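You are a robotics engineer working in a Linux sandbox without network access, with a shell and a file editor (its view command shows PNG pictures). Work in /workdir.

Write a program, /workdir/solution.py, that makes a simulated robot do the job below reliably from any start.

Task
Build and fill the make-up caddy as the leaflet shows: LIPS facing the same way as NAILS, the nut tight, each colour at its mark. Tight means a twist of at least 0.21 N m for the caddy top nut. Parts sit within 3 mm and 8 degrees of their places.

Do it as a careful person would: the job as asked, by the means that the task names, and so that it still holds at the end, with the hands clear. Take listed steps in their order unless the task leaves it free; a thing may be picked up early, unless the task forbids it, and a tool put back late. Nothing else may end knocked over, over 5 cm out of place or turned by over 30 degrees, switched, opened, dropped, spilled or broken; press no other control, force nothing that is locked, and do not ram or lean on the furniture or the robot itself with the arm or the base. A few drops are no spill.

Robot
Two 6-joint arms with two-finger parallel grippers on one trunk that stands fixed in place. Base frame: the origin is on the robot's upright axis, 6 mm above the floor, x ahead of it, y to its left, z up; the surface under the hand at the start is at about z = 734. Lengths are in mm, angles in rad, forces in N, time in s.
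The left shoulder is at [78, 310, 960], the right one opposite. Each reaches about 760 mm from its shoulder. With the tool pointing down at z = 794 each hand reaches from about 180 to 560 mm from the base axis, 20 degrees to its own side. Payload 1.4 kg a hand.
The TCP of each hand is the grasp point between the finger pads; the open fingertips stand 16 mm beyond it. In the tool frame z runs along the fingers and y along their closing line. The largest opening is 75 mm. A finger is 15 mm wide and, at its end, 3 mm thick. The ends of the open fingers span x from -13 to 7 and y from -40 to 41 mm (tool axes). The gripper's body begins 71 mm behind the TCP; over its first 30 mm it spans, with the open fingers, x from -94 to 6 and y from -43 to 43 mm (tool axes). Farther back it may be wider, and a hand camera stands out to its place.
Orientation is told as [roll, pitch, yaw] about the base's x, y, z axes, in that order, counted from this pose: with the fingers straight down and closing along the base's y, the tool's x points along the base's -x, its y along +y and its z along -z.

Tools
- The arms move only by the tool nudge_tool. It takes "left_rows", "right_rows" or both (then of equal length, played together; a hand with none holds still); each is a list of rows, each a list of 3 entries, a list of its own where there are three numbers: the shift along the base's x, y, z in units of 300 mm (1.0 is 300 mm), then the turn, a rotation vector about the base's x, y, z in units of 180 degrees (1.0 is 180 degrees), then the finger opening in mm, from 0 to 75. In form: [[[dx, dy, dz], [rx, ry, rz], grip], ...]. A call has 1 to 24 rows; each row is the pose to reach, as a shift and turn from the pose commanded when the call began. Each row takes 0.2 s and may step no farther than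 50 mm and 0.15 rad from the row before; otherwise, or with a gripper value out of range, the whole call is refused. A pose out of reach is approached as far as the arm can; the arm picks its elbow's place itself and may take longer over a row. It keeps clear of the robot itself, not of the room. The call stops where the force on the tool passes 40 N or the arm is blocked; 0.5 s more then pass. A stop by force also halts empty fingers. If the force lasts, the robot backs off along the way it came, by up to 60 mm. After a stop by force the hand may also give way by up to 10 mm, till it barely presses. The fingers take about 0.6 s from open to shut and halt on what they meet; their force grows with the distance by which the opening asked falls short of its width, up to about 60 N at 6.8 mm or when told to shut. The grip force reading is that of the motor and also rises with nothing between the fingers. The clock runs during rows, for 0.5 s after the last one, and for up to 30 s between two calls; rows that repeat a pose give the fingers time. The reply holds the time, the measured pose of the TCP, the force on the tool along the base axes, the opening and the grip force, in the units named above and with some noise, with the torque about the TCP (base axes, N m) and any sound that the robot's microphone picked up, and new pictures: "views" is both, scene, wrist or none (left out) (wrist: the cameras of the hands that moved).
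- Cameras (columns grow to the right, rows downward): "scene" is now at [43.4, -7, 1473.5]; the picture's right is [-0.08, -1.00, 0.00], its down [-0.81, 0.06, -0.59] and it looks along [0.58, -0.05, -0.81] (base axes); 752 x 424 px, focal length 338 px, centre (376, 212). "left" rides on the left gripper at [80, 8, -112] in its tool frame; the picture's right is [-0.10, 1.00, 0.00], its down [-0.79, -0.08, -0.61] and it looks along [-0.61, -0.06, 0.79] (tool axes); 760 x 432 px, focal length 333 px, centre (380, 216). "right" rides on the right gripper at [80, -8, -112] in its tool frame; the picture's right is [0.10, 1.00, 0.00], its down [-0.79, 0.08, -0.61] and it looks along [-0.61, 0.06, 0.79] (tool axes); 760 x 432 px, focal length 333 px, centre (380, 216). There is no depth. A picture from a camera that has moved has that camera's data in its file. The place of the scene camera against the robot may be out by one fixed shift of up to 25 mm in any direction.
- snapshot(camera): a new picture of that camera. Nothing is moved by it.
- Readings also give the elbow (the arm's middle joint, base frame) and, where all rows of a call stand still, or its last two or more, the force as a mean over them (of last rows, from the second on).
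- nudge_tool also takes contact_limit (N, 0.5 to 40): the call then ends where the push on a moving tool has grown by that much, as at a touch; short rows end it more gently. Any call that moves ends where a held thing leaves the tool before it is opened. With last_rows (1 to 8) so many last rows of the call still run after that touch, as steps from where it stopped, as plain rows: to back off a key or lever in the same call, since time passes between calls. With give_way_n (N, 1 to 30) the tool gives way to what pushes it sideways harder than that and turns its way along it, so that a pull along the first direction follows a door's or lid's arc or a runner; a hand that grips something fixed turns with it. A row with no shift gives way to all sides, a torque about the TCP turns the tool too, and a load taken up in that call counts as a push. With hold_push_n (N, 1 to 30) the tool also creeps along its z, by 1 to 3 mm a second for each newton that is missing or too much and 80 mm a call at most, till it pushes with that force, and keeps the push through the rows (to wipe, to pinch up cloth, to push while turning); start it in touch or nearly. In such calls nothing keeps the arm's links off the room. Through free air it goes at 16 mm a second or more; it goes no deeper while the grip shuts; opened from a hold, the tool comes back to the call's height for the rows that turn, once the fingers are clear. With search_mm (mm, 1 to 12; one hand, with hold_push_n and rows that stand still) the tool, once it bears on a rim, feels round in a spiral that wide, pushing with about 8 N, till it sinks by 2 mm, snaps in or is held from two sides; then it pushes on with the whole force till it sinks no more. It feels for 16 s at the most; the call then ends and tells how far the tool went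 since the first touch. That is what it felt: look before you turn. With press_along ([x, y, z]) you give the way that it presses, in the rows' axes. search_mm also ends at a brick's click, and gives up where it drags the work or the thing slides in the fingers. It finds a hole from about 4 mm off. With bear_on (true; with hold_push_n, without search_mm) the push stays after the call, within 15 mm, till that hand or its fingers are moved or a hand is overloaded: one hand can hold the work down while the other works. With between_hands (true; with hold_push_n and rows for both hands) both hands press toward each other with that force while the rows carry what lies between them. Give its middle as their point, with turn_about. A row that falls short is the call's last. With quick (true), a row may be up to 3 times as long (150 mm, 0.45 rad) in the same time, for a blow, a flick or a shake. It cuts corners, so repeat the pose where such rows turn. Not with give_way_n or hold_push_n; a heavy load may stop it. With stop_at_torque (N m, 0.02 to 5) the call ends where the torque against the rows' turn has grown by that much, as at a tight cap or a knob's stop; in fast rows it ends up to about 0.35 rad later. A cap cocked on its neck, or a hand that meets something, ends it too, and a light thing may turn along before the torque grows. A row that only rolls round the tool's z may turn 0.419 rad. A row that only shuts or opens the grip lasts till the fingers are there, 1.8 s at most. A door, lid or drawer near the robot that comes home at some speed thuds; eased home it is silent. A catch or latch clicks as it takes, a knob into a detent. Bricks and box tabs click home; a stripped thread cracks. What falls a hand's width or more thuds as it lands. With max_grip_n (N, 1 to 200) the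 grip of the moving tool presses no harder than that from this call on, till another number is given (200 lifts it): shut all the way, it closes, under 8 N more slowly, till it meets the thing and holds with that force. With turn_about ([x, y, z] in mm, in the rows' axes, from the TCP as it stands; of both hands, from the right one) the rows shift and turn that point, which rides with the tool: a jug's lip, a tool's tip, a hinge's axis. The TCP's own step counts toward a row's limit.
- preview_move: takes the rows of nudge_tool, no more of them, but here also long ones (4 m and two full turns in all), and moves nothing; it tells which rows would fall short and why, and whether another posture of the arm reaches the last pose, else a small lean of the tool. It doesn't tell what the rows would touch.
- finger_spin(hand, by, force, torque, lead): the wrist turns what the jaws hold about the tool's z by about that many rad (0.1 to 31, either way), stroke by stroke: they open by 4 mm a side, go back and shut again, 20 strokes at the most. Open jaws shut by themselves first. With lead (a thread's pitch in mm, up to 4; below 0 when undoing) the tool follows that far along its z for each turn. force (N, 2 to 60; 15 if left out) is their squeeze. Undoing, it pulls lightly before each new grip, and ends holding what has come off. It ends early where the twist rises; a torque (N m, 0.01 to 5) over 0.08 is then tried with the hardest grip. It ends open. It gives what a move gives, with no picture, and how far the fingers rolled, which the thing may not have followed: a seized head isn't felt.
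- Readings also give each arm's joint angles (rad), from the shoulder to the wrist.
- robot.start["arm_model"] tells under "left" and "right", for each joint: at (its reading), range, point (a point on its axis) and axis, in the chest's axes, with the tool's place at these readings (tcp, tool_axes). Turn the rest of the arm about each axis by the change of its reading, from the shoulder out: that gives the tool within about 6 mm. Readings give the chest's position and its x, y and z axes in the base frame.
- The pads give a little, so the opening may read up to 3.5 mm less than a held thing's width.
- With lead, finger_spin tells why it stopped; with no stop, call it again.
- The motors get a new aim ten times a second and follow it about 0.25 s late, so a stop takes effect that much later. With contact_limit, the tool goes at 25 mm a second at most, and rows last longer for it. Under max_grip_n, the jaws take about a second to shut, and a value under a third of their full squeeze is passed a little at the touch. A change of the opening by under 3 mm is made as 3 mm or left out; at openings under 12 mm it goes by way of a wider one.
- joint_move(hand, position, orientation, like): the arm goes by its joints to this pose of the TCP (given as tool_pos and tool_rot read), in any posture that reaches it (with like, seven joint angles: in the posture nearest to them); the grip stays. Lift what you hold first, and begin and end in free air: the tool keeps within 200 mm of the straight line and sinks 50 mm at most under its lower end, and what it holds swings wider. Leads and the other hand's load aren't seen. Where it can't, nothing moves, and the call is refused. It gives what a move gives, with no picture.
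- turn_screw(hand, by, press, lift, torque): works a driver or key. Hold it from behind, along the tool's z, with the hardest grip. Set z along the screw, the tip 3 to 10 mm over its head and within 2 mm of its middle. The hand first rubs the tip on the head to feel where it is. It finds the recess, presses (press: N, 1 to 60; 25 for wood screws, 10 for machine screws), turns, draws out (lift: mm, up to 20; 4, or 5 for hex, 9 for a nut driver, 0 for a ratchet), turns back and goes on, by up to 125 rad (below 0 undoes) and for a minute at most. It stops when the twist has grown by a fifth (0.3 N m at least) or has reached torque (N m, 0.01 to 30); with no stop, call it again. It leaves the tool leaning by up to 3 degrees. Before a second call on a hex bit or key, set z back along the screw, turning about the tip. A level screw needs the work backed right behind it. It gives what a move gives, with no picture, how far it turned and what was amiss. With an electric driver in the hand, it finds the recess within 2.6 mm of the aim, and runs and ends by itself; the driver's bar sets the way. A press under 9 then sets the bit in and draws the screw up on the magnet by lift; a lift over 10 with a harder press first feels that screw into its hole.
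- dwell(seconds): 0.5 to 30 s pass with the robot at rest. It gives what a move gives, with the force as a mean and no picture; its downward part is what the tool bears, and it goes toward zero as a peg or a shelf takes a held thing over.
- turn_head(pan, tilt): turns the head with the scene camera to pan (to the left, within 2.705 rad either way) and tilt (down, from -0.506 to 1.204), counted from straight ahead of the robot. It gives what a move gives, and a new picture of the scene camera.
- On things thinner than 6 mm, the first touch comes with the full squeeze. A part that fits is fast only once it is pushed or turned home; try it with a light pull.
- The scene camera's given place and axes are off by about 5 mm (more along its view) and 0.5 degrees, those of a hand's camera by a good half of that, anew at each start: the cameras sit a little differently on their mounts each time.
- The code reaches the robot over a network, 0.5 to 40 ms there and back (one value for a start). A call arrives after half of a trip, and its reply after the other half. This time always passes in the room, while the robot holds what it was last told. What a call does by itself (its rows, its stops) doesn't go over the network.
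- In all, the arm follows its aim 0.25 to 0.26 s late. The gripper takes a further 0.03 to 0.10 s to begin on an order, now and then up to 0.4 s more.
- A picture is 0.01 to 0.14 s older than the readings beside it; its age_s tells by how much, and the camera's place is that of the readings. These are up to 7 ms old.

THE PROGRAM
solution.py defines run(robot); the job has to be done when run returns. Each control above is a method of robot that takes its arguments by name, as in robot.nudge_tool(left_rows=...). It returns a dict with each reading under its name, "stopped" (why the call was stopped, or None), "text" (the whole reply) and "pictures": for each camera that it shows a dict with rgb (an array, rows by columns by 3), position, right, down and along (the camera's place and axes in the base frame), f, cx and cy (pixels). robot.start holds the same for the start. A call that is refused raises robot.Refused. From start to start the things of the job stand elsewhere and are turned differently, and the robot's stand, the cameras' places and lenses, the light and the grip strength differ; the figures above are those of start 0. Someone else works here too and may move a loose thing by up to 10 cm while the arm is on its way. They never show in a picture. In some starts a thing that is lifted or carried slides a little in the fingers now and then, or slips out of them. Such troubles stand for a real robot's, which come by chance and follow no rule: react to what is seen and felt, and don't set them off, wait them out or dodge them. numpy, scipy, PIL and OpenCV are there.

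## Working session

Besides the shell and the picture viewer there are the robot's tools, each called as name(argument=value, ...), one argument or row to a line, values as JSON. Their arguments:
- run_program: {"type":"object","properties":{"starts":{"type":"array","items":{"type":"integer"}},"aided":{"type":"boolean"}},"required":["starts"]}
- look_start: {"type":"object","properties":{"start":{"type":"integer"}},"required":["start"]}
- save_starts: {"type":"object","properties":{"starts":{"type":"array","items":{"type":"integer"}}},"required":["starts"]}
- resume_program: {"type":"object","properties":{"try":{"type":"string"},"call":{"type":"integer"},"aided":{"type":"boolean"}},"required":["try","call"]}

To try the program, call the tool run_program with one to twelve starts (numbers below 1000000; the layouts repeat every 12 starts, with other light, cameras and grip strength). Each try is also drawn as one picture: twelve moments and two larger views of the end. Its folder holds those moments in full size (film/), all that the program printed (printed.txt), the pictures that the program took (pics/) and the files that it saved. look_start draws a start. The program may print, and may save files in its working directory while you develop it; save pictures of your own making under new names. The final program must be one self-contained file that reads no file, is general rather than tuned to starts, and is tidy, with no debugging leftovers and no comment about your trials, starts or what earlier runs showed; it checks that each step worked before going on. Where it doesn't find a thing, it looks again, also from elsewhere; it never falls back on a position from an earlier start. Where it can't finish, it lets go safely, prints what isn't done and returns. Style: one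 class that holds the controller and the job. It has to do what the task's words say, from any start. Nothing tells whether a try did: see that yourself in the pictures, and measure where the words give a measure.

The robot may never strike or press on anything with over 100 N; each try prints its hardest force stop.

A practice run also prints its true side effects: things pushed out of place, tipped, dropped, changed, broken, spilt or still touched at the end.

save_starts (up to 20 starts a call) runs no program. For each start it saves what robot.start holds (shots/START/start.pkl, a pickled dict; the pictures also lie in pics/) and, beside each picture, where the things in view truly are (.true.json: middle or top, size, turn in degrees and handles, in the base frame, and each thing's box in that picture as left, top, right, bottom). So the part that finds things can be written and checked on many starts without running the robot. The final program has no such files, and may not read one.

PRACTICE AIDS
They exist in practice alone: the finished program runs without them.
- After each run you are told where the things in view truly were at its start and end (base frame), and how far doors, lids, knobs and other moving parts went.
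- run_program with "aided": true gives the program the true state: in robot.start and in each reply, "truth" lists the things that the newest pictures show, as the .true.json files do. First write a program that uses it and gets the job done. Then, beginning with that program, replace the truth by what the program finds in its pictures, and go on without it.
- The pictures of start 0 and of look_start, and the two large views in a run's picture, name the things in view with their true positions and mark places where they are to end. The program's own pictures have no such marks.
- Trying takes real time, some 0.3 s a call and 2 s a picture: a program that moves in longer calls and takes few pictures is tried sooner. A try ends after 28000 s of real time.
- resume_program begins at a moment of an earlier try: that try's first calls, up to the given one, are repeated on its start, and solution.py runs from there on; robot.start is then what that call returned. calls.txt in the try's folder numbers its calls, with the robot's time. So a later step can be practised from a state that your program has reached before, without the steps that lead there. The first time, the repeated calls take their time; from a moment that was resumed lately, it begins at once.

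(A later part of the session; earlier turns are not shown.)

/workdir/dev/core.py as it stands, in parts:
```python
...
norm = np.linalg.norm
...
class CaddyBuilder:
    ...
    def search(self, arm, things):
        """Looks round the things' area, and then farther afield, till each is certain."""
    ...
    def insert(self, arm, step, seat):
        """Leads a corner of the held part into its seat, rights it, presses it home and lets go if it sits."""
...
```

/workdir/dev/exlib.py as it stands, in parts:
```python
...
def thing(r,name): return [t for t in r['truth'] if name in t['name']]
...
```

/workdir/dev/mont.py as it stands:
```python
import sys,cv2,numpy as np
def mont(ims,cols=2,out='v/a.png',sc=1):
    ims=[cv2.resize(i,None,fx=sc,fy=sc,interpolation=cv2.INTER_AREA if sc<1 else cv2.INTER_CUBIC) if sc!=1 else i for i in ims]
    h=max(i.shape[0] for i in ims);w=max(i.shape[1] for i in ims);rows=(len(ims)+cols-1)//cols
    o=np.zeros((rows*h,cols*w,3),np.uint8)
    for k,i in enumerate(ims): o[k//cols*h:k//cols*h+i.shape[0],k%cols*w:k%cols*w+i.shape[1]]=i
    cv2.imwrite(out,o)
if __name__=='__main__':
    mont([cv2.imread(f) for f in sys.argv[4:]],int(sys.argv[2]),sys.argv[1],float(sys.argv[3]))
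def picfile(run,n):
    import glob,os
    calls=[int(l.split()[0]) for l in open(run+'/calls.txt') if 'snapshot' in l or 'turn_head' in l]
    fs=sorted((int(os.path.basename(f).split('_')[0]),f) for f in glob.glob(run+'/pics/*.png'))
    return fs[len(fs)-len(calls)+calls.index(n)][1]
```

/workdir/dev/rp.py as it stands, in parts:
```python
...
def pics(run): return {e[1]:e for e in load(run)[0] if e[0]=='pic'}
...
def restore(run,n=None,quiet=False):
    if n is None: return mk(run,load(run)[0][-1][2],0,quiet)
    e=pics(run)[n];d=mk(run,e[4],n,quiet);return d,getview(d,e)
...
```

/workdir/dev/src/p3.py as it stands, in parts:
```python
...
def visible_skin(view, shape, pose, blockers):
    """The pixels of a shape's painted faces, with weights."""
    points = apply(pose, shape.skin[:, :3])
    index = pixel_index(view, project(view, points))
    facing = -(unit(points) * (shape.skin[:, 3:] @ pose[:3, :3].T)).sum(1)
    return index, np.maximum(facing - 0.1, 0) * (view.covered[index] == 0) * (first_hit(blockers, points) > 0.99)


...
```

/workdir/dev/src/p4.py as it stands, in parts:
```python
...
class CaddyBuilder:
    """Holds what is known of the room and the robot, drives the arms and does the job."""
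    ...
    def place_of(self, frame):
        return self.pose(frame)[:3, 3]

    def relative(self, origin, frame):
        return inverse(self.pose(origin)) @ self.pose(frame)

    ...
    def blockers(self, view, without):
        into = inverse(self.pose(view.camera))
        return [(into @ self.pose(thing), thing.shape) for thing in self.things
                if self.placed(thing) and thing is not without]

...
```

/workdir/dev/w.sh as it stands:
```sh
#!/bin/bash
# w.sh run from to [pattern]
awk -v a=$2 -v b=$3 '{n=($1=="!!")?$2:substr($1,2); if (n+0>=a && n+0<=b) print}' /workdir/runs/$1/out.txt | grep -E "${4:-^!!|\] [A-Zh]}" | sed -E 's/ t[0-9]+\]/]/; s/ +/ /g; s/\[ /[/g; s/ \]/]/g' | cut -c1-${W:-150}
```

```bash
cd /workdir; dev/w.sh 025_start85 380 9999 '^!!|SETBACK|LOST|RESTAGE|TAKE|TOOK|SITS|INSERTED|UPSET|RESISTS|DISLODGE|HOVER|TURN' | head -60; cat runs/025_start85/printed.txt
```

```text
[387] TOOK True 11.7 [0.5 0.2 2.1 0.8 1.5 -1.]
[397] TURN 0 [328.9 -197.9 745.3] yaw -33.5 tilt 0.0
[397] TAKE tier left [664.4 122.5 762.1] yaw 109.9 tilt 13.0 tilt 50 [-55.3 34.3 24.4]
[408] TOOK True 8.6 [0.4 1.2 0.8 0.5 2. 0.7]
[410] HOVER tier [0 0]
[430] INSERTED tier True
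[432] SITS tier True 0.94 [0.5 -0.3 0.4] [-0.4 0.1 -0.]
[432] TAKE nut right [476.1 -20.5 749.6] yaw 13.1 tilt 1.0 tilt 0 [-0.5 1.9 22.]
[443] TOOK True 26.1 [0.5 1.1 1. 1. 1.5 1.6]
[445] HOVER nut (0, 0)
[499] RESISTS False [0.08, -0.2, 0.02] [-1. 8.4 19.2 -6.9 20.9 20.3] 26.9
[512] RESISTS False [-0.01, -0.17, 0.03] [-0.7 7.8 18.3 -5.4 21.2 14.7] 26.1
[519] RESISTS False [0.06, -0.49, 0.0] [0.6 5.4 22. -9.1 22.9 21.] 27.3
!! 525 nudge_tool {'stopped': 'stopped in row 7 (right hand): the torque grew by the amount asked; the commanded pose is now the measured one'}
[528] RESISTS True [-0.02, 0.4, 0.45] [-8.4 20.2 -0.4 -8. -13.5 64.5] 26.1
[532] SITS nut True 0.87 [-0.2 -0.4 0.2] [0.7 0.7 -0.3]
[532] TAKE brown lipstick right [637.2 -469.9 754.7] yaw -117.8 tilt 50.6 tilt 25 [3.6 -0. 57.3]
[535] TOOK False 40.2 [-0.2 0.6 1.8 -0.1 1.5 -1.5]
[544] TAKE brown lipstick right [628.9 -453.9 750.1] yaw -89.7 tilt 24.1 tilt 25 [-0. -3.6 57.3]
[556] TOOK False 40.2 [-0.4 0.7 1.5 0.1 1.2 -0.1]
[567] TAKE brown lipstick right [631.9 -461. 763.] yaw 169.3 tilt 30.4 tilt 25 [0. 3.6 57.3]
[570] TOOK False 40.2 [-0.3 0.8 1.3 0.6 1.1 -1.7]
[581] TAKE brown lipstick right [631.2 -462.8 765.7] yaw 72.4 tilt 32.1 tilt 25 [-3.6 0. 57.3]
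[584] TOOK False 40.2 [-0.3 0.7 1.4 0.5 1.2 -1.6]
[599] TAKE brown lipstick right [643.4 -464. 749.3] yaw -10.9 tilt 27.5 tilt 25 [-3.6 0. 57.3]
[615] TOOK False 40.2 [-0.3 0.7 1.6 -0.1 1.4 -0.1]
[615] TAKE brown lipstick right [643.4 -464. 749.3] yaw -10.9 tilt 27.5 tilt 25 [0. 3.6 57.3]
[622] TOOK False 40.2 [-0.2 0.9 1.2 0.6 2. 1.6]
[645] TAKE brown lipstick right [718.9 -263.3 757.3] yaw -114.3 tilt 34.9 tilt 20 [-0. -3.8 57.6]
[651] TOOK False 40.2 [0.1 0.9 1.3 0. 1.9 0.5]
[670] TAKE brown lipstick right [711. -252.9 762.8] yaw 175.3 tilt 37.4 tilt 25 [3.6 -0. 57.3]
[673] TOOK False 40.2 [0.1 0.8 1.6 -0.3 1.6 0.1]
[686] TAKE brown lipstick right [716.6 -262.9 756.5] yaw -117.5 tilt 33.1 tilt 20 [-0. -3.8 57.6]
[689] TOOK False 40.2 [0.1 0.9 1.2 0.1 1.8 0.6]
[710] RESTAGE brown lipstick 9
[710] RESTAGED False
[710] DISLODGE brown lipstick [665.9 -257.8 823.6] yaw 177.2 tilt 136.6
[716] LOST brown lipstick [665.9 -257.8 823.6] yaw 177.2 tilt 136.6
[727] TAKE brown lipstick right [719.6 -265.5 751.1] yaw 61.9 tilt 39.5 tilt 54 [-9.3 0. 65.5]
[734] TOOK False 35.9 [-0. 0.9 1.6 -0.4 0.9 -1.1]
[751] RESTAGE brown lipstick 0
[751] RESTAGED False
[751] DISLODGE brown lipstick [728.8 -253.2 750.9] yaw -11.1 tilt 34.8
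[751] LOST brown lipstick [728.8 -253.2 750.9] yaw -11.1 tilt 34.8
[751] SETBACK brown lipstick it cannot be taken where it seems to be ['dislodge']
[772] RESTAGE brown lipstick 12
[772] RESTAGED False
[772] DISLODGE brown lipstick [670.8 -263.3 819.2] yaw -105.1 tilt 138.4
[778] LOST brown lipstick [670.8 -263.3 819.2] yaw -105.1 tilt 138.4
[785] TAKE brown lipstick right [722.9 -258.7 752.2] yaw 76.3 tilt 44.9 tilt 15 [0. 3.9 58.]
[788] TOOK False 39.4 [0. 0.9 1.5 -0.2 1.5 0.5]
[805] TAKE brown lipstick right [717.7 -261.9 751.] yaw 60.9 tilt 37.2 tilt 54 [-9.3 0. 65.5]
[811] TOOK False 35.5 [-0. 0.9 1.6 -0.4 0.9 -1.]
[830] RESTAGE brown lipstick 0
[830] RESTAGED False
[830] DISLODGE brown lipstick [722.1 -260.5 752.7] yaw 1.2 tilt 29.1
[830] LOST brown lipstick [722.1 -260.5 752.7] yaw 1.2 tilt 29.1
[830] SETBACK brown lipstick it cannot be taken where it seems to be ['dislodge']
[841] TAKE brown lipstick right [724.8 -252. 753.6] yaw 89.4 tilt 46.7 tilt 15 [0. 3.9 58.]
[844] TOOK False 39.4 [0. 0.9 1.5 -0.3 1.4 0.3]
Stopped: the brown lipstick could not be put in. Not done: brown lipstick, purple lipstick, red lipstick, orange lipstick, pink lipstick, beige lipstick.
```

```bash
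cd /workdir; dev/w.sh 025_start85 0 546 'brown' | awk '/BAD|hunt|TAKE/ || NR>0' | tail -32; sed -n '/def candidates/,/def hunt/p' dev/src/p4.py | head -45; grep -n 'GRAZING\|GOOD_FIT =' dev/src/p*.py
```

```text
[397] . r brown lipstick q0.35 e0.51 p0.39 sh1.00 s1.3 d0.6 r0.1 BAD
[397] . r brown lipstick q0.48 e0.55 p0.49 sh1.00 s2.0 d3.4 r1.8 BAD
[414] . r brown lipstick q0.20 e0.53 p0.23 sh1.00 s0.9 d1.7 r0.1 BAD
[414] . r brown lipstick q0.44 e0.66 p0.37 sh1.00 s3.2 d8.7 r2.8 BAD
[419] . r brown lipstick q0.46 e0.67 p0.37 sh1.00 s3.1 d8.5 r2.4 BAD
[419] . r brown lipstick q0.48 e0.53 p0.64 sh1.00 s3.5 d11.1 r3.4 BAD
[423] . r brown lipstick q0.52 e0.74 p0.37 sh1.00 s3.0 d9.1 r5.1 
[423] ends brown lipstick 56 [-0.6 0.5 0.6]
[432] . r brown lipstick q0.54 e0.72 p0.37 sh1.00 s0.7 d0.2 r0.5 
[432] ends brown lipstick 57 [-0.6 0.5 0.6]
[449] . l brown lipstick q0.40 e0.70 p0.24 sh1.00 s0.5 d0.2 r0.1 BAD
[449] . l brown lipstick q0.42 e0.73 p0.24 sh1.00 s0.7 d1.1 r0.8 BAD
[532] TAKE brown lipstick right [637.2 -469.9 754.7] yaw -117.8 tilt 50.6 tilt 25 [3.6 -0. 57.3]
[535] . r brown lipstick q0.01 e0.41 p0.23 sh1.00 s4.5 d7.6 r3.2 BAD
[535] . r brown lipstick q0.18 e0.45 p0.33 sh1.00 s3.4 d8.8 r4.5 BAD
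[535] hunt brown lipstick False 0.68 
[535] . r brown lipstick q0.69 e0.71 p0.62 sh1.00 s2.5 d13.5 r27.2 
[535] hunt brown lipstick True 0.69 [631.9 -444.3 749.6] yaw 1.6 tilt 26.8
[535] ends brown lipstick 19 [-0.3 -0.3 0.9]
[538] . r brown lipstick q0.42 e0.57 p0.49 sh1.00 s4.9 d4.8 r14.6 BAD
[538] . r brown lipstick q0.24 e0.47 p0.34 sh1.00 s1.9 d8.6 r5.4 BAD
[538] hunt brown lipstick False 0.81 
[538] . r brown lipstick q0.84 e0.87 p0.63 sh1.00 s2.6 d5.5 r31.6 
[538] hunt brown lipstick True 0.84 [599.6 -453.4 815.4] yaw -97.4 tilt 151.3
[538] ends brown lipstick 2 [-0.5 0.1 0.9]
[540] . r brown lipstick q0.78 e0.84 p0.61 sh1.00 s3.9 d2.7 r12.9 
[540] ends brown lipstick 3 [-0.4 -0.1 0.9]
[542] . r brown lipstick q0.27 e0.47 p0.35 sh1.00 s1.3 d3.7 r0.5 BAD
[542] . r brown lipstick q0.21 e0.52 p0.25 sh1.00 s1.9 d2.8 r3.5 BAD
[544] . r brown lipstick q0.73 e0.75 p0.66 sh1.00 s1.9 d1.6 r4.1 
[544] ends brown lipstick 16 [-0.4 -0.1 0.9]
[544] TAKE brown lipstick right [628.9 -453.9 750.1] yaw -89.7 tilt 24.1 tilt 25 [-0. -3.6 57.3]
    def candidates(self, view, thing, rest, near, radius, depth):
        """Poses of a thing, resting as in rest, that put its middle on a pixel of its colour."""
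        shape, camera, table = thing.shape, self.pose(view.camera), self.place_of(self.table)[Z]
        rows, columns = np.nonzero(colour_map(view, thing.colour) > 0.6)
        rays = pixel_rays(view, rows, columns) @ camera[:3, :3].T
        centre = apply(rest, shape.centre)
        cell, places = shape.size / 16, []
        for height in (0.0, TRAY_FLOOR, RAIL_TOP, BASE_TOP, TIER_SEAT, TIER_SEAT + TIER_TOP):
            distance = (table + height + centre[Z] - camera[Z, 3]) / np.minimum(rays[:, Z], -1e-3)
            points = camera[:3, 3] + rays * distance[:, None]
            points = points[(distance < depth[rows, columns]) & (norm(points[:, :2] - near[:2], axis=1) < radius)
                            & (unit(rays)[:, Z] < -GRAZING) & (self.support(thing, points) == height)]
            places.append(level(np.unique(np.rint(points[:, :2] / cell), axis=0) * cell, table + height))
        period = 2 * math.pi / (shape.turns if abs(rest[Z, Z]) > 0.9 else 1)
        turns = [turn(Z, yaw) @ shift(*-centre[:2]) @ rest for yaw in np.arange(0, period - 0.01, 10 * DEG)]
        places = np.vstack(places)
        poses = np.tile(turns, (len(places), 1, 1))
        poses[:, :3, 3] += places.repeat(len(turns), 0)
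        return poses

    def leeway(self, thing):
        """How far a thing's height and lean may differ from those of a plain rest; more once the work has begun."""
        if self.steps:
            return {"tier": (14, 0.22), "base": (8, 0.045), "nut": (4, 0.025)}.get(thing.kind, (8, 0.2))
        return {"tier": (10, 0.15), "base": (8, 0.015), "tray": (3, 0.015)}.get(thing.kind, (2, 0.025))

    def ruled_out(self, thing, centre):
        """Whether a place is that of a twin of a thing, or one where it twice could not be taken."""
        twins = [apply(self.pose(twin), twin.shape.centre) for twin in self.things
                 if twin.found and twin.kind == thing.kind and twin is not thing]
        return sum(norm(centre - place) < thing.shape.size / 5 for place in 2 * twins + thing.duds) > 1

    def best_match(self, view, thing, area, others):
        """The best fit of a thing within an area that keeps out of the boxes of others."""
        shape, camera, (near, radius) = thing.shape, self.pose(view.camera), area
        into, blockers = inverse(camera), self.blockers(view, thing)
        depth = depth_map(view, blockers)
        core = np.r_[shape.centre, 0][None] if shape.spots or self.steps else shape_balls(shape)
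        load = [(self.relative(thing, rider), rider.shape) for rider in self.riders(thing)[1:]]
        rise, lean = self.leeway(thing)
        scale = max(2.0, shape.size * view.f / norm(near - camera[:3, 3]) / 28)
        matches = []
        for attitude in attitudes(thing.kind) if self.steps else [IDENTITY]:
            poses = self.candidates(view, thing, resting(shape, attitude), near, radius, depth)
            if len(poses):
dev/src/p3.py:8:GRAZING = 0.26  # the least downward slope of a line of sight that is trusted to be free
dev/src/p4.py:256:                and unit(self.place_of(view.camera) - self.place_of(thing))[Z] > GRAZING)
dev/src/p4.py:292:                            & (unit(rays)[:, Z] < -GRAZING) & (self.support(thing, points) == height)]
```

```bash
cd /workdir; dev/w.sh 025_start85 0 397 'brown' | cut -c1-110 | sed 's/brown lipstick//' | tail -48
```

```text
[281] ends  6 [-0.6 0.6 0.5]
[285] . r  q0.69 e0.70 p0.56 sh1.00 s1.5 d0.5 r0.9 
[285] ends  25 [-0.6 0.6 0.5]
[287] . r  q0.62 e0.66 p0.54 sh1.00 s2.7 d1.4 r0.2 
[287] ends  31 [-0.6 0.6 0.5]
[291] . r  q0.60 e0.63 p0.53 sh1.00 s1.3 d0.8 r0.2 
[291] ends  47 [-0.6 0.6 0.5]
[295] . r  q0.68 e0.68 p0.56 sh1.00 s1.1 d0.3 r0.1 
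[295] ends  53 [-0.6 0.6 0.5]
[298] . r  q0.66 e0.70 p0.52 sh0.38 s1.8 d2.1 r0.2 
[298] ends  52 [-0.6 0.6 0.5]
[307] . r  q0.41 e0.61 p0.38 sh0.49 s2.5 d0.8 r0.2 BAD
[307] . r  q0.13 e0.53 p0.16 sh0.49 s1.6 d0.4 r0.2 BAD
[312] . l  q0.56 e0.84 p0.27 sh1.00 s0.4 d0.1 r0.0 
[312] ends  54 [-0.6 0.6 0.5]
[326] . r  q0.18 e0.32 p0.42 sh0.96 s1.2 d0.3 r0.2 BAD
[326] . r  q0.33 e0.52 p0.41 sh0.99 s3.5 d5.4 r0.8 BAD
[329] . r  q0.26 e0.37 p0.46 sh1.00 s2.3 d3.2 r3.5 BAD
[329] . r  q0.32 e0.40 p0.50 sh1.00 s2.8 d5.6 r2.9 BAD
[329] hunt  False 0.68 
[329] . r  q0.73 e0.78 p0.60 sh1.00 s3.6 d13.4 r42.0 
[329] hunt  True 0.73 [592.3 -440.5 814.9] yaw -120.3 tilt 139.7
[329] ends  11 [-0.5 0.4 0.8]
[331] . r  q0.74 e0.78 p0.60 sh0.81 s3.2 d5.1 r10.3 
[331] ends  15 [-0.6 0.5 0.6]
[334] . r  q0.76 e0.77 p0.60 sh0.90 s1.6 d1.7 r0.1 
[334] ends  30 [-0.6 0.5 0.6]
[336] . r  q0.42 e0.45 p0.53 sh1.00 s1.5 d0.8 r0.1 BAD
[336] . r  q0.52 e0.57 p0.51 sh1.00 s1.4 d2.8 r0.5 
[336] ends  24 [-0.6 0.5 0.6]
[339] . l  q0.22 e0.61 p0.17 sh1.00 s0.4 d0.2 r0.1 BAD
[339] . l  q0.28 e0.68 p0.16 sh1.00 s1.2 d2.4 r0.2 BAD
[351] . r  q0.53 e0.69 p0.39 sh0.52 s0.6 d1.0 r0.4 
[351] ends  27 [-0.6 0.5 0.6]
[365] . r  q0.85 e0.86 p0.65 sh1.00 s1.7 d1.6 r0.7 
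[365] ends  32 [-0.6 0.5 0.6]
[367] . r  q0.81 e0.82 p0.64 sh1.00 s1.3 d0.9 r0.8 
[367] ends  47 [-0.6 0.5 0.6]
[368] . l  q0.28 e0.69 p0.14 sh1.00 s0.5 d0.3 r0.0 BAD
[368] . l  q0.32 e0.72 p0.14 sh1.00 s0.6 d1.3 r0.1 BAD
[371] . r  q0.76 e0.78 p0.66 sh1.00 s1.8 d1.2 r2.4 
[371] ends  50 [-0.6 0.5 0.6]
[375] . r  q0.57 e0.72 p0.41 sh1.00 s1.8 d1.2 r0.2 
[375] ends  54 [-0.6 0.5 0.6]
[379] . r  q0.76 e0.76 p0.66 sh1.00 s1.2 d0.3 r0.1 
[379] ends  57 [-0.6 0.5 0.6]
[397] . r  q0.35 e0.51 p0.39 sh1.00 s1.3 d0.6 r0.1 BAD
[397] . r  q0.48 e0.55 p0.49 sh1.00 s2.0 d3.4 r1.8 BAD
```

```bash
cd /workdir; dev/w.sh 025_start85 0 281 'brown' | cut -c1-110 | sed 's/brown lipstick//' | grep -v ends | head -24;  dev/w.sh 025_start85 0 60 'lipstick' | cut -c1-110 | head -30
```

```text
[87] . r  q0.61 e0.69 p0.49 sh1.00 s2.4 d3.4 r0.5 
[101] . l  q0.30 e0.68 p0.17 sh1.00 s0.4 d0.2 r0.0 BAD
[101] . l  q0.33 e0.71 p0.18 sh1.00 s1.0 d2.0 r0.1 BAD
[104] . l  q0.34 e0.72 p0.18 sh1.00 s0.9 d1.7 r0.0 BAD
[104] . l  q0.32 e0.72 p0.15 sh1.00 s0.7 d2.1 r0.0 BAD
[115] . l  q0.34 e0.72 p0.17 sh1.00 s0.8 d2.2 r0.2 BAD
[115] . l  q0.35 e0.72 p0.17 sh1.00 s0.7 d2.3 r0.2 BAD
[118] . l  q0.30 e0.71 p0.14 sh1.00 s0.6 d2.1 r0.1 BAD
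[118] . l  q0.30 e0.71 p0.14 sh1.00 s0.6 d2.3 r0.3 BAD
[131] . l  q0.34 e0.74 p0.16 sh1.00 s0.6 d2.5 r0.3 BAD
[131] . l  q0.34 e0.73 p0.16 sh1.00 s0.6 d2.5 r0.4 BAD
[133] . r  q0.60 e0.68 p0.59 sh1.00 s4.3 d2.7 r17.3 
[150] . l  q0.43 e0.69 p0.29 sh1.00 s0.8 d0.5 r0.3 BAD
[150] . l  q0.44 e0.70 p0.30 sh1.00 s1.1 d1.0 r2.2 BAD
[151] . r  q0.24 e0.62 p0.18 sh1.00 s1.4 d2.7 r0.4 BAD
[151] . r  q0.40 e0.62 p0.35 sh1.00 s2.5 d6.9 r1.3 BAD
[153] . l  q0.45 e0.67 p0.33 sh0.88 s1.2 d0.8 r3.4 BAD
[153] . l  q0.43 e0.70 p0.30 sh0.88 s2.2 d0.4 r7.9 BAD
[154] . r  q0.34 e0.64 p0.26 sh1.00 s1.4 d4.1 r0.6 BAD
[154] . r  q0.43 e0.64 p0.36 sh1.00 s1.9 d3.1 r7.4 BAD
[157] . l  q0.51 e0.73 p0.33 sh0.79 s0.9 d1.1 r0.9 BAD
[157] . l  q0.61 e0.77 p0.40 sh0.78 s1.0 d1.9 r3.4 
[161] . l  q0.35 e0.62 p0.29 sh0.57 s0.8 d0.4 r0.1 BAD
[161] . l  q0.39 e0.61 p0.34 sh0.56 s1.4 d1.7 r1.1 BAD
[21] . r lipstick q0.93 e0.93 p0.89 sh1.00 s0.8 d2.3 r0.8 
[21] hunt lipstick True 0.93 [375.3 -517. 749.6] yaw 69.3 tilt 0.3
[21] . r lipstick q0.92 e0.92 p0.85 sh1.00 s0.7 d2.0 r0.4 
[21] hunt lipstick True 0.92 [297.6 -559.7 750.] yaw 70.3 tilt 0.1
[21] . r lipstick q0.86 e0.87 p0.89 sh1.00 s1.4 d3.2 r16.4 
[21] hunt lipstick True 0.86 [397.1 -455.3 749.7] yaw -16.4 tilt 0.5
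[21] . r lipstick q0.93 e0.93 p0.60 sh0.62 s1.2 d13.0 r19.8 
[21] hunt lipstick True 0.93 [318.7 -498.1 749.5] yaw -19.7 tilt 0.4
[21] hunt lipstick False 0.8 
[21] . r lipstick q0.79 e0.80 p0.78 sh1.00 s1.9 d3.3 r10.1 
[21] hunt lipstick True 0.79 [355.5 -579.6 749.2] yaw 69.9 tilt 0.7
[21] hunt lipstick False 0.39 
[23] . r lipstick q0.90 e0.91 p0.93 sh1.00 s1.5 d0.6 r0.7 
[23] . r lipstick q0.90 e0.91 p0.88 sh1.00 s1.3 d0.2 r0.6 
[23] . r lipstick q0.86 e0.87 p0.63 sh1.00 s1.7 d0.2 r0.5 
[23] . r lipstick q0.78 e0.79 p0.74 sh1.00 s1.2 d0.2 r1.0 
[23] hunt lipstick False 0.81 
[23] . r lipstick q0.78 e0.87 p0.47 sh1.00 s1.4 d0.9 r19.1 
[23] hunt lipstick True 0.78 [338. -436.8 749.] yaw -19.1 tilt 0.5
[25] . r lipstick q0.98 e0.99 p0.92 sh1.00 s1.1 d0.1 r0.7 
[25] . r lipstick q0.90 e0.93 p0.87 sh1.00 s2.6 d0.6 r0.4 
[25] . r lipstick q0.89 e0.89 p0.88 sh1.00 s0.8 d0.1 r0.3 
[25] . r lipstick q0.74 e0.74 p0.92 sh0.93 s1.3 d0.4 r0.1 
[25] . r lipstick q0.93 e0.94 p0.63 sh1.00 s2.0 d0.4 r0.5 
[27] . r lipstick q0.46 e0.81 p0.20 sh1.00 s0.9 d0.3 r0.2 BAD
[27] . r lipstick q0.89 e0.90 p0.83 sh1.00 s1.5 d0.4 r0.2 
[27] . r lipstick q0.92 e0.92 p0.90 sh1.00 s1.0 d0.1 r0.4 
[27] . r lipstick q0.83 e0.84 p0.92 sh1.00 s1.1 d0.1 r0.2 
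[27] . r lipstick q0.90 e0.90 p0.76 sh1.00 s0.8 d0.1 r0.1 
[27] . r lipstick q0.89 e0.89 p0.94 sh0.85 s1.0 d0.2 r0.2 
```

```bash
cd /workdir; dev/w.sh 025_start85 27 87 'lipstick' | cut -c1-110 | grep -E 'BAD|hunt'; sed -n 1,75p dev/src/p3.py
```

```text
[27] . r lipstick q0.46 e0.81 p0.20 sh1.00 s0.9 d0.3 r0.2 BAD
[27] . r lipstick q0.50 e0.83 p0.23 sh1.00 s0.8 d0.5 r0.5 BAD
[27] hunt lipstick False 0.37 
[29] hunt lipstick False 0.69 
[29] hunt lipstick True 0.63 [616. -455.7 743.9] yaw 72.7 tilt 1.4

# ---------------------------------------------------------------- pictures
# Here all poses are in the camera's frame. A blocker is a (pose, shape) that may hide something.

DIRECTIONS = 8
DEPTH_CELL = 3
GOOD_FIT, SURE_FIT = 0.52, 0.68
GRAZING = 0.26  # the least downward slope of a line of sight that is trusted to be free


def make_view(picture):
    rgb = np.asarray(picture["rgb"], np.float32)[..., :3]
    soft = cv2.GaussianBlur(rgb, (0, 0), 1.0)
    some = soft[::4, ::4].reshape(-1, 3) + 1
    pale = some[(some.min(1) > 0.72 * some.max(1)) & (some.max(1) > 90) & (some.max(1) < 250)]
    pale = pale[np.argsort(-pale[:, 1])[:len(pale) // 3]]
    white = np.median(pale, axis=0) if len(pale) > 100 else np.full(3, 200, np.float32)
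    covered = np.ones(rgb.shape[:2], np.uint8)
    covered[3:-3, 3:-3] = 0
    return Record(f=float(picture["f"]), centre=np.array([picture["cx"], picture["cy"]], np.float32) - 0.5,
                  rgb=cv2.GaussianBlur(rgb, (0, 0), 0.6), soft=soft, white=white, covered=covered,
                  distances=None, colours={})


def project(view, points):
    return points[..., :2] / np.maximum(points[..., 2:], 1) * view.f + view.centre


def project_along(view, points, along):
    z = np.maximum(points[..., 2:], 1)
    return (along[..., :2] - points[..., :2] / z * along[..., 2:]) * (view.f / z)


def pixel_index(view, pixels):
    rows, columns = view.covered.shape
    return (np.clip(pixels[..., 1] + 0.5, 0, rows - 1).astype(int),
            np.clip(pixels[..., 0] + 0.5, 0, columns - 1).astype(int))


def pixel_rays(view, rows, columns):
    return np.c_[(np.c_[columns.ravel(), rows.ravel()] - view.centre) / view.f, np.ones(rows.size)]


def cover_hand(view, tool, gap):
    """Marks the pixels that a hand's fingers and their rail fill."""
    half = max(48, gap / 2 + 27)
    parts = [list(product((7, -60), (half, -half), (-52, -100)))]
    for sign, levels in product((1, -1), ((15.5, -12), (-12, -56))):
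        parts.append([(x, sign * (gap / 2 + y), z) for z in levels
                      for x, y in ((7, 0), (7, finger_section(z)[1]), (max(finger_section(z)[0], -70), 0))])
    mask = np.zeros_like(view.covered)
    for part in parts:
        points = apply(tool, np.array(part, float))
        if points[:, Z].min() > 20:
            cv2.fillConvexPoly(mask, cv2.convexHull(project(view, points).round().astype(np.int32)), 1)
    view.covered |= cv2.dilate(mask, np.ones((7, 7), np.uint8))


def cover_balls(view, pose, balls):
    for centre, radius in zip(apply(pose, balls[:, :3]), balls[:, 3]):
        if centre[Z] > 2 * radius:
            across = np.linalg.svd(centre[None])[2][1:]
            cv2.fillConvexPoly(view.covered, project(view, centre + ring(radius) @ across).astype(np.int32), 1)


def colour_map(view, colour):
    """How well each pixel matches a colour, from 0 to 1. Glare gives one half."""
    if colour == "lipstick" and colour not in view.colours:
        view.colours[colour] = np.maximum.reduce([colour_map(view, each) for each in LIPSTICK_TINTS])
    if colour not in view.colours:
        hue, tolerance, pale, deep, dark, bright = COLOURS[colour]
        typical = cv2.cvtColor(np.float32([[[hue, max(pale + deep, 0) / 2, 1]]]), cv2.COLOR_HSV2RGB)
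        rgb, burnt = view.soft / view.white, view.soft > 240
        unburnt = np.clip(typical * np.maximum.reduce(cv2.split(rgb / typical))[..., None], rgb, 1.4 * rgb)
        match = 0.5 * (np.minimum.reduce(cv2.split(view.soft / np.minimum(view.white + 5, 228))) > 1)
```

```bash
cd /workdir; dev/w.sh 025_start85 29 87 '.' | cut -c1-110 | grep -E 'lipstick|SURV' | grep -E 'BAD|hunt|q0.[56]|SURV'; sed -n 75,92p dev/src/p3.py; python3 dev/ov.py 025_start85 2 1.0 23 25 27 29
```

```text
[29] hunt lipstick False 0.69 
[29] . r lipstick q0.63 e0.68 p0.75 sh1.00 s3.5 d9.6 r7.4 
[29] hunt lipstick True 0.63 [616. -455.7 743.9] yaw 72.7 tilt 1.4
[31] . r lipstick q0.62 e0.63 p0.75 sh0.98 s1.1 d0.3 r0.4 
[56] . l lipstick q0.64 e0.64 p0.78 sh0.60 s0.6 d0.2 r0.0 
[62] . l lipstick q0.58 e0.58 p0.83 sh1.00 s0.8 d0.3 r0.1 
[62] SURVEYED
[87] . r brown lipstick q0.61 e0.69 p0.49 sh1.00 s2.4 d3.4 r0.5 
[87] . r orange lipstick q0.63 e0.79 p0.72 sh0.65 s6.3 d3.8 r0.2 
        match = 0.5 * (np.minimum.reduce(cv2.split(view.soft / np.minimum(view.white + 5, 228))) > 1)
        for h, s, v in (cv2.split(cv2.cvtColor(image, cv2.COLOR_RGB2HSV))
                        for image in (rgb, np.where(burnt, unburnt, rgb))):
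            inside = np.minimum.reduce([(tolerance - np.abs(wrap(h - hue, 360))) / 6, (s - pale) / 0.08,
                                        (deep - s) / 0.1, (v - dark) / 0.05, (bright - v) / 0.1])
            match = np.clip(inside + 0.5, match, 1)
        view.colours[colour] = match
    return view.colours[colour]


def edge_distances(view):
    """For each direction, every pixel's distance to the nearest edge that runs that way."""
    if view.distances is None:
        slopes = [cv2.Sobel(view.soft, cv2.CV_32F, *order) for order in ((1, 0), (0, 1))]
        channel = (slopes[0] ** 2 + slopes[1] ** 2).argmax(2)[..., None]
        dx, dy = (np.take_along_axis(slope, channel, 2)[..., 0] for slope in slopes)
        edges = cv2.Canny(dx.astype(np.int16), dy.astype(np.int16), 20, 40, L2gradient=True) > 0
        direction = np.arctan2(dx, -dy) * DIRECTIONS / math.pi
```

View /workdir/v/a.png

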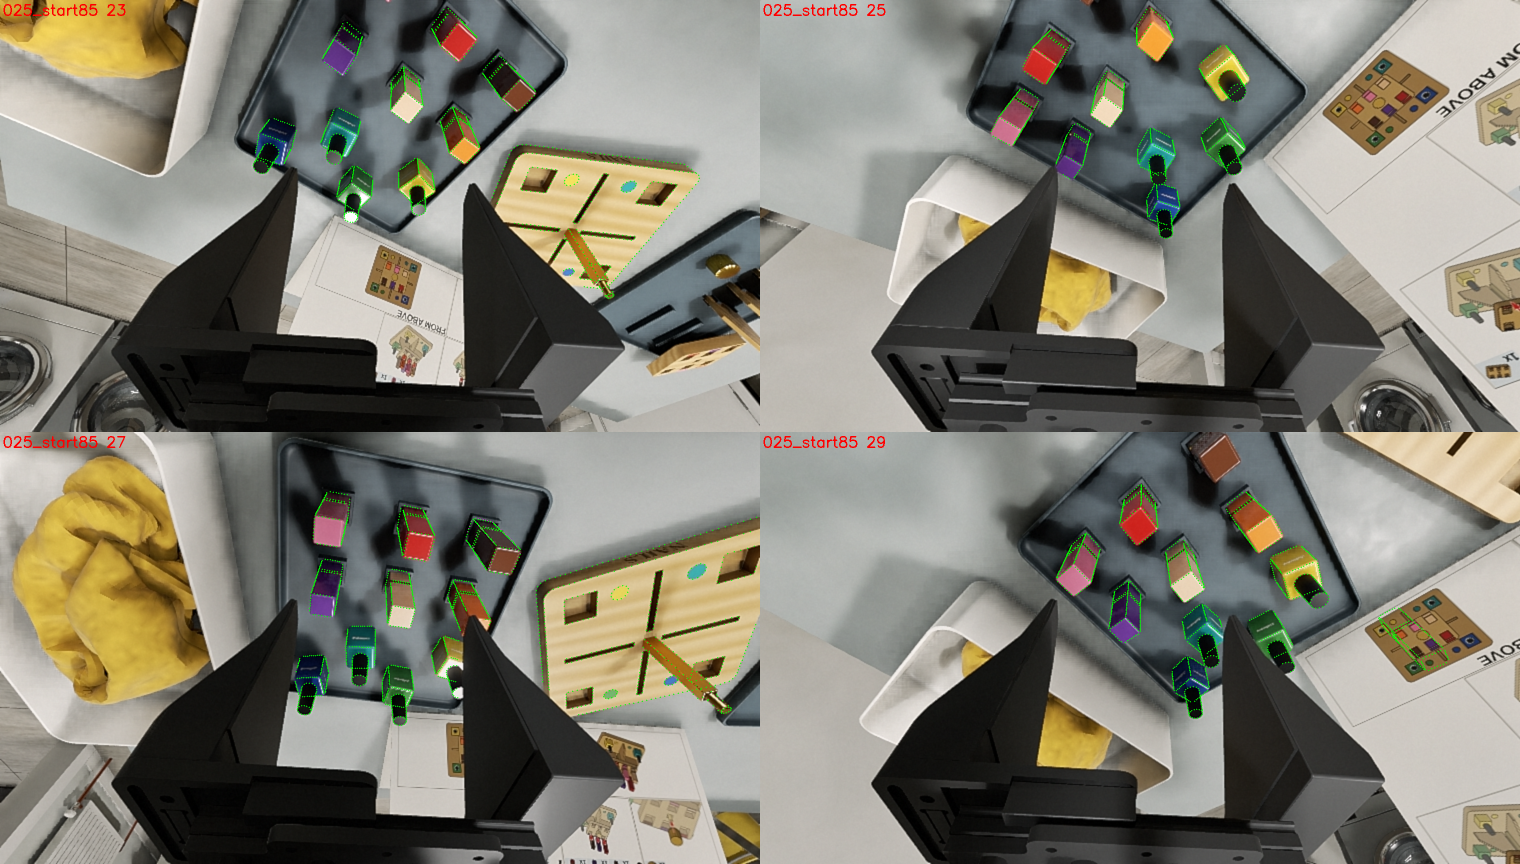

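```bash
cd /workdir; cat > dev/t28.py <<'E'
import sys; sys.path.insert(0,'/workdir/dev')
from rp import *
for run in sys.argv[1:]:
    last={}; out=[]
    for n,e in pics(run).items():
        d=CaddyBuilder.__new__(CaddyBuilder); d.__dict__.update(e[4])
        cur=next((s for s in d.steps if not s.done),None)
        for t in (e[5] or []):
            if 'divider' in t['name'] or 'base' in t['name']: continue
            w=t['name'].split(); nm='tier' if 'tier' in w else w[0]+' '+w[-1]
            st=[s for s in d.steps if s.thing.name==nm]
            c=np.array(t['centre'])
            if nm in last and norm(c-last[nm][1])>4 and not (st and (st[0].done or st[0] is cur)): out.append(f"{nm} {last[nm][0]}-{n} {c-last[nm][1]}")
            last[nm]=n,c
    if out: print(run,'; '.join(out)[:300])
E
python3 dev/t28.py $(ls runs | grep -E '^02[0145]'); python3 - <<'E'
import sys; sys.path.insert(0,'/workdir/dev')
from rp import *
d,v=restore('025_start85',27,True)
for t in d.lipsticks:
    P=d.relative(v.camera,t); idx,w=visible_skin(v,t.shape,P,d.blockers(v,t))
    print(d.place_of(t), np.median(v.soft[idx][w>.1],0), v.white, np.median(cv2.cvtColor((v.soft/v.white)[idx][w>.1][None],cv2.COLOR_RGB2HSV)[0],0)*[1,100,100])
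ims=[]
for s in range(72,84):
    run=f'024_start{s}'; n=[n for n,e in pics(run).items() if e[2]=='scene'][-1]
    ims.append(cv2.resize(cv2.imread(picfile('/workdir/runs/'+run,n)),None,fx=.66,fy=.66))
cv2.imwrite('/workdir/v/a.png',np.vstack([np.hstack(ims[i:i+3]) for i in range(0,12,3)]))
E
```

```text
021_start50 yellow varnish 254-259 [-6. 16.  0.]
021_start59 beige lipstick 768-774 [  1. -12.   1.]
[ 374.7 -517.1  749.5] [139.4 107.6  82.8] [197.4 192.5 186.5] [25.6 38.6 70.6]
[ 296.5 -559.3  749.6] [79.1 36.8 44.8] [197.4 192.5 186.5] [342.5  49.2  40.1]
[ 396.3 -455.8  749.6] [97.6 47.3 30.1] [197.4 192.5 186.5] [17.9 73.6 49.5]
[ 317.8 -497.9  749.6] [112.6  44.7  45.4] [197.4 192.5 186.5] [356.9  59.5  57. ]
[ 354.3 -579.7  748.9] [35.5 12.1 51.7] [197.4 192.5 186.5] [270.3  75.8  27.7]
[ 339.1 -436.7  749.4] [35.1 28.1 27.3] [197.4 192.5 186.5] [14.9 19.8 17.8]
```

View /workdir/v/a.png

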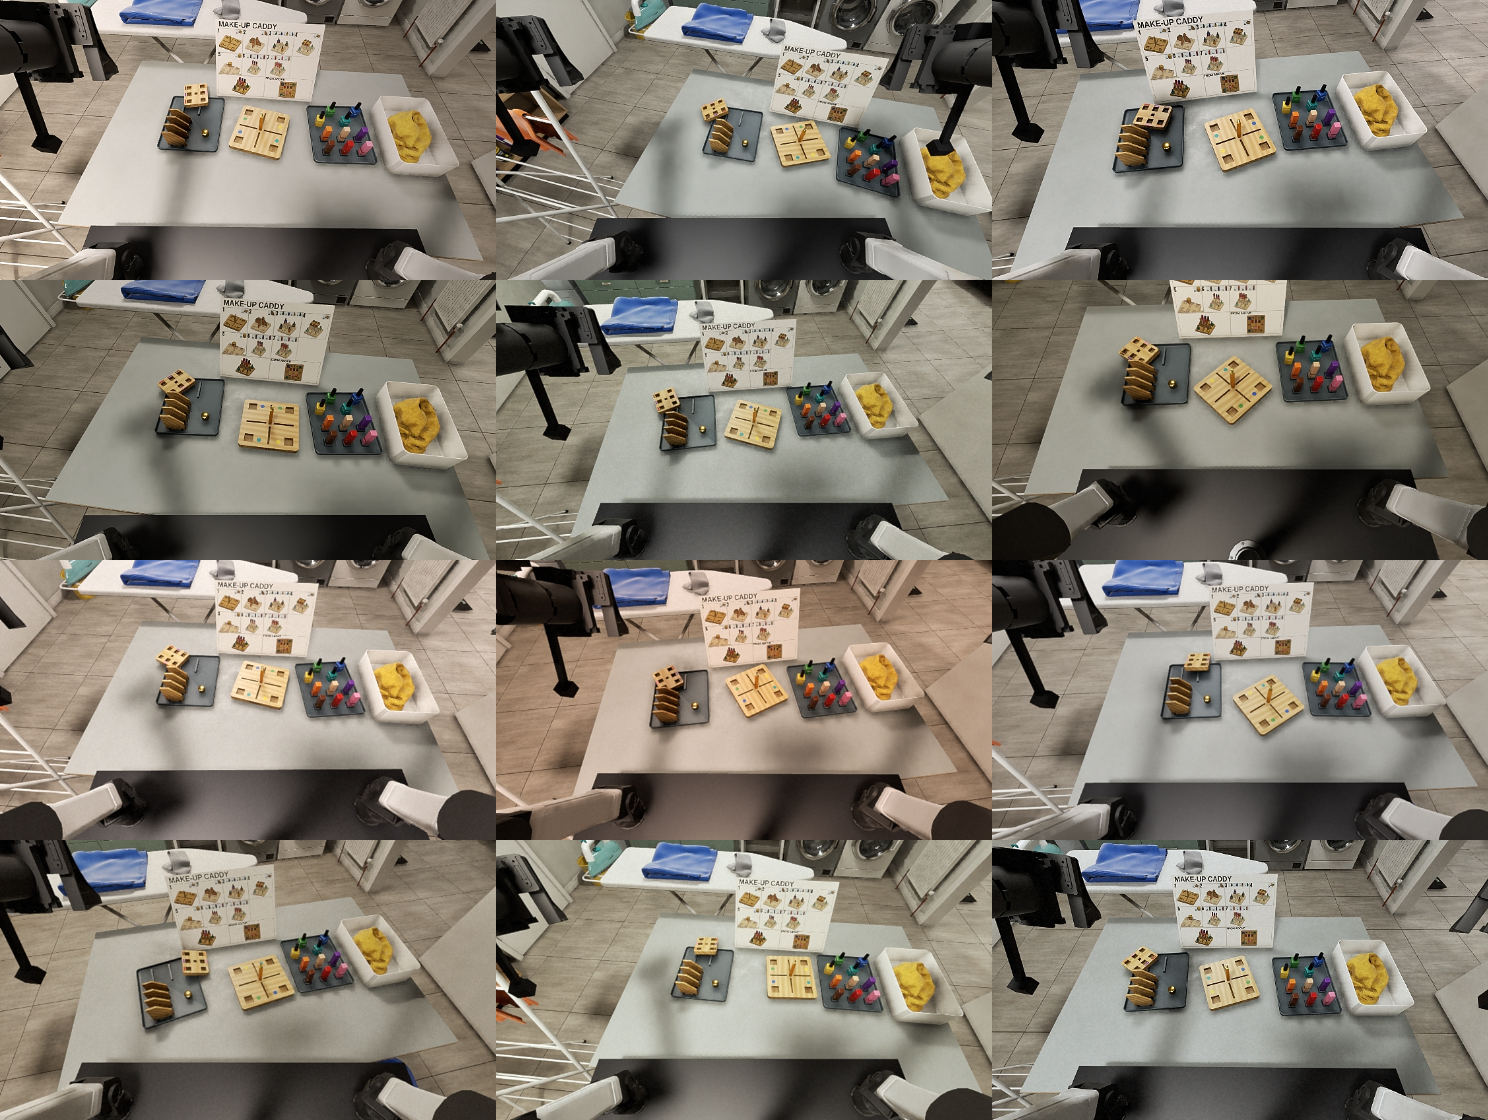

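```bash
cd /workdir; cat runs/02[014]_*/out.txt | python3 -c "
import sys,re,collections
c=collections.defaultdict(list)
for l in sys.stdin:
    m=re.search(r'\. [lr] (.*?) +q(\S+) e(\S+) p(\S+) sh(\S+) s(\S+)',l)
    if m and float(m[3])>.7 and float(m[5])>.5: c[m[1]].append(float(m[4]))
import numpy as np
for k,v in sorted(c.items()): v=np.array(v); print(k,len(v),[round(float((v<t).mean()),3) for t in (.15,.3,.45)])
"; for r in runs/02[0145]_*; do echo -n "$(grep -m1 SURVEYED $r/out.txt | cut -d' ' -f1 | tr -d '[') "; done; echo; grep -c 'hunt.*True' runs/024*/out.txt | cut -d: -f2 | tr '\n' ' '
```

```text
base 1876 [0.0, 0.0, 0.002]
beige lipstick 1439 [0.004, 0.038, 0.048]
blue varnish 1469 [0.003, 0.036, 0.187]
brown lipstick 1492 [0.001, 0.008, 0.019]
divider 5352 [0.0, 0.0, 0.0]
green varnish 1818 [0.002, 0.035, 0.173]
lipstick 719 [0.0, 0.0, 0.004]
nut 2691 [0.001, 0.001, 0.002]
orange lipstick 1824 [0.001, 0.001, 0.002]
pink lipstick 955 [0.004, 0.02, 0.047]
purple lipstick 994 [0.024, 0.048, 0.093]
red lipstick 1168 [0.0, 0.004, 0.009]
teal varnish 1440 [0.006, 0.026, 0.198]
tier 2711 [0.0, 0.0, 0.002]
tool 216 [0.0, 0.0, 0.0]
yellow varnish 1904 [0.008, 0.084, 0.152]
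56 58 52 48 46 50 46 46 46 50 50 56 46 46 52 50 52 46 46 46 46 50 46 56 48 48 48 52 50 64 48 48 48 48 48 50 62 
27 21 19 20 19 19 20 19 22 19 19 20 
```

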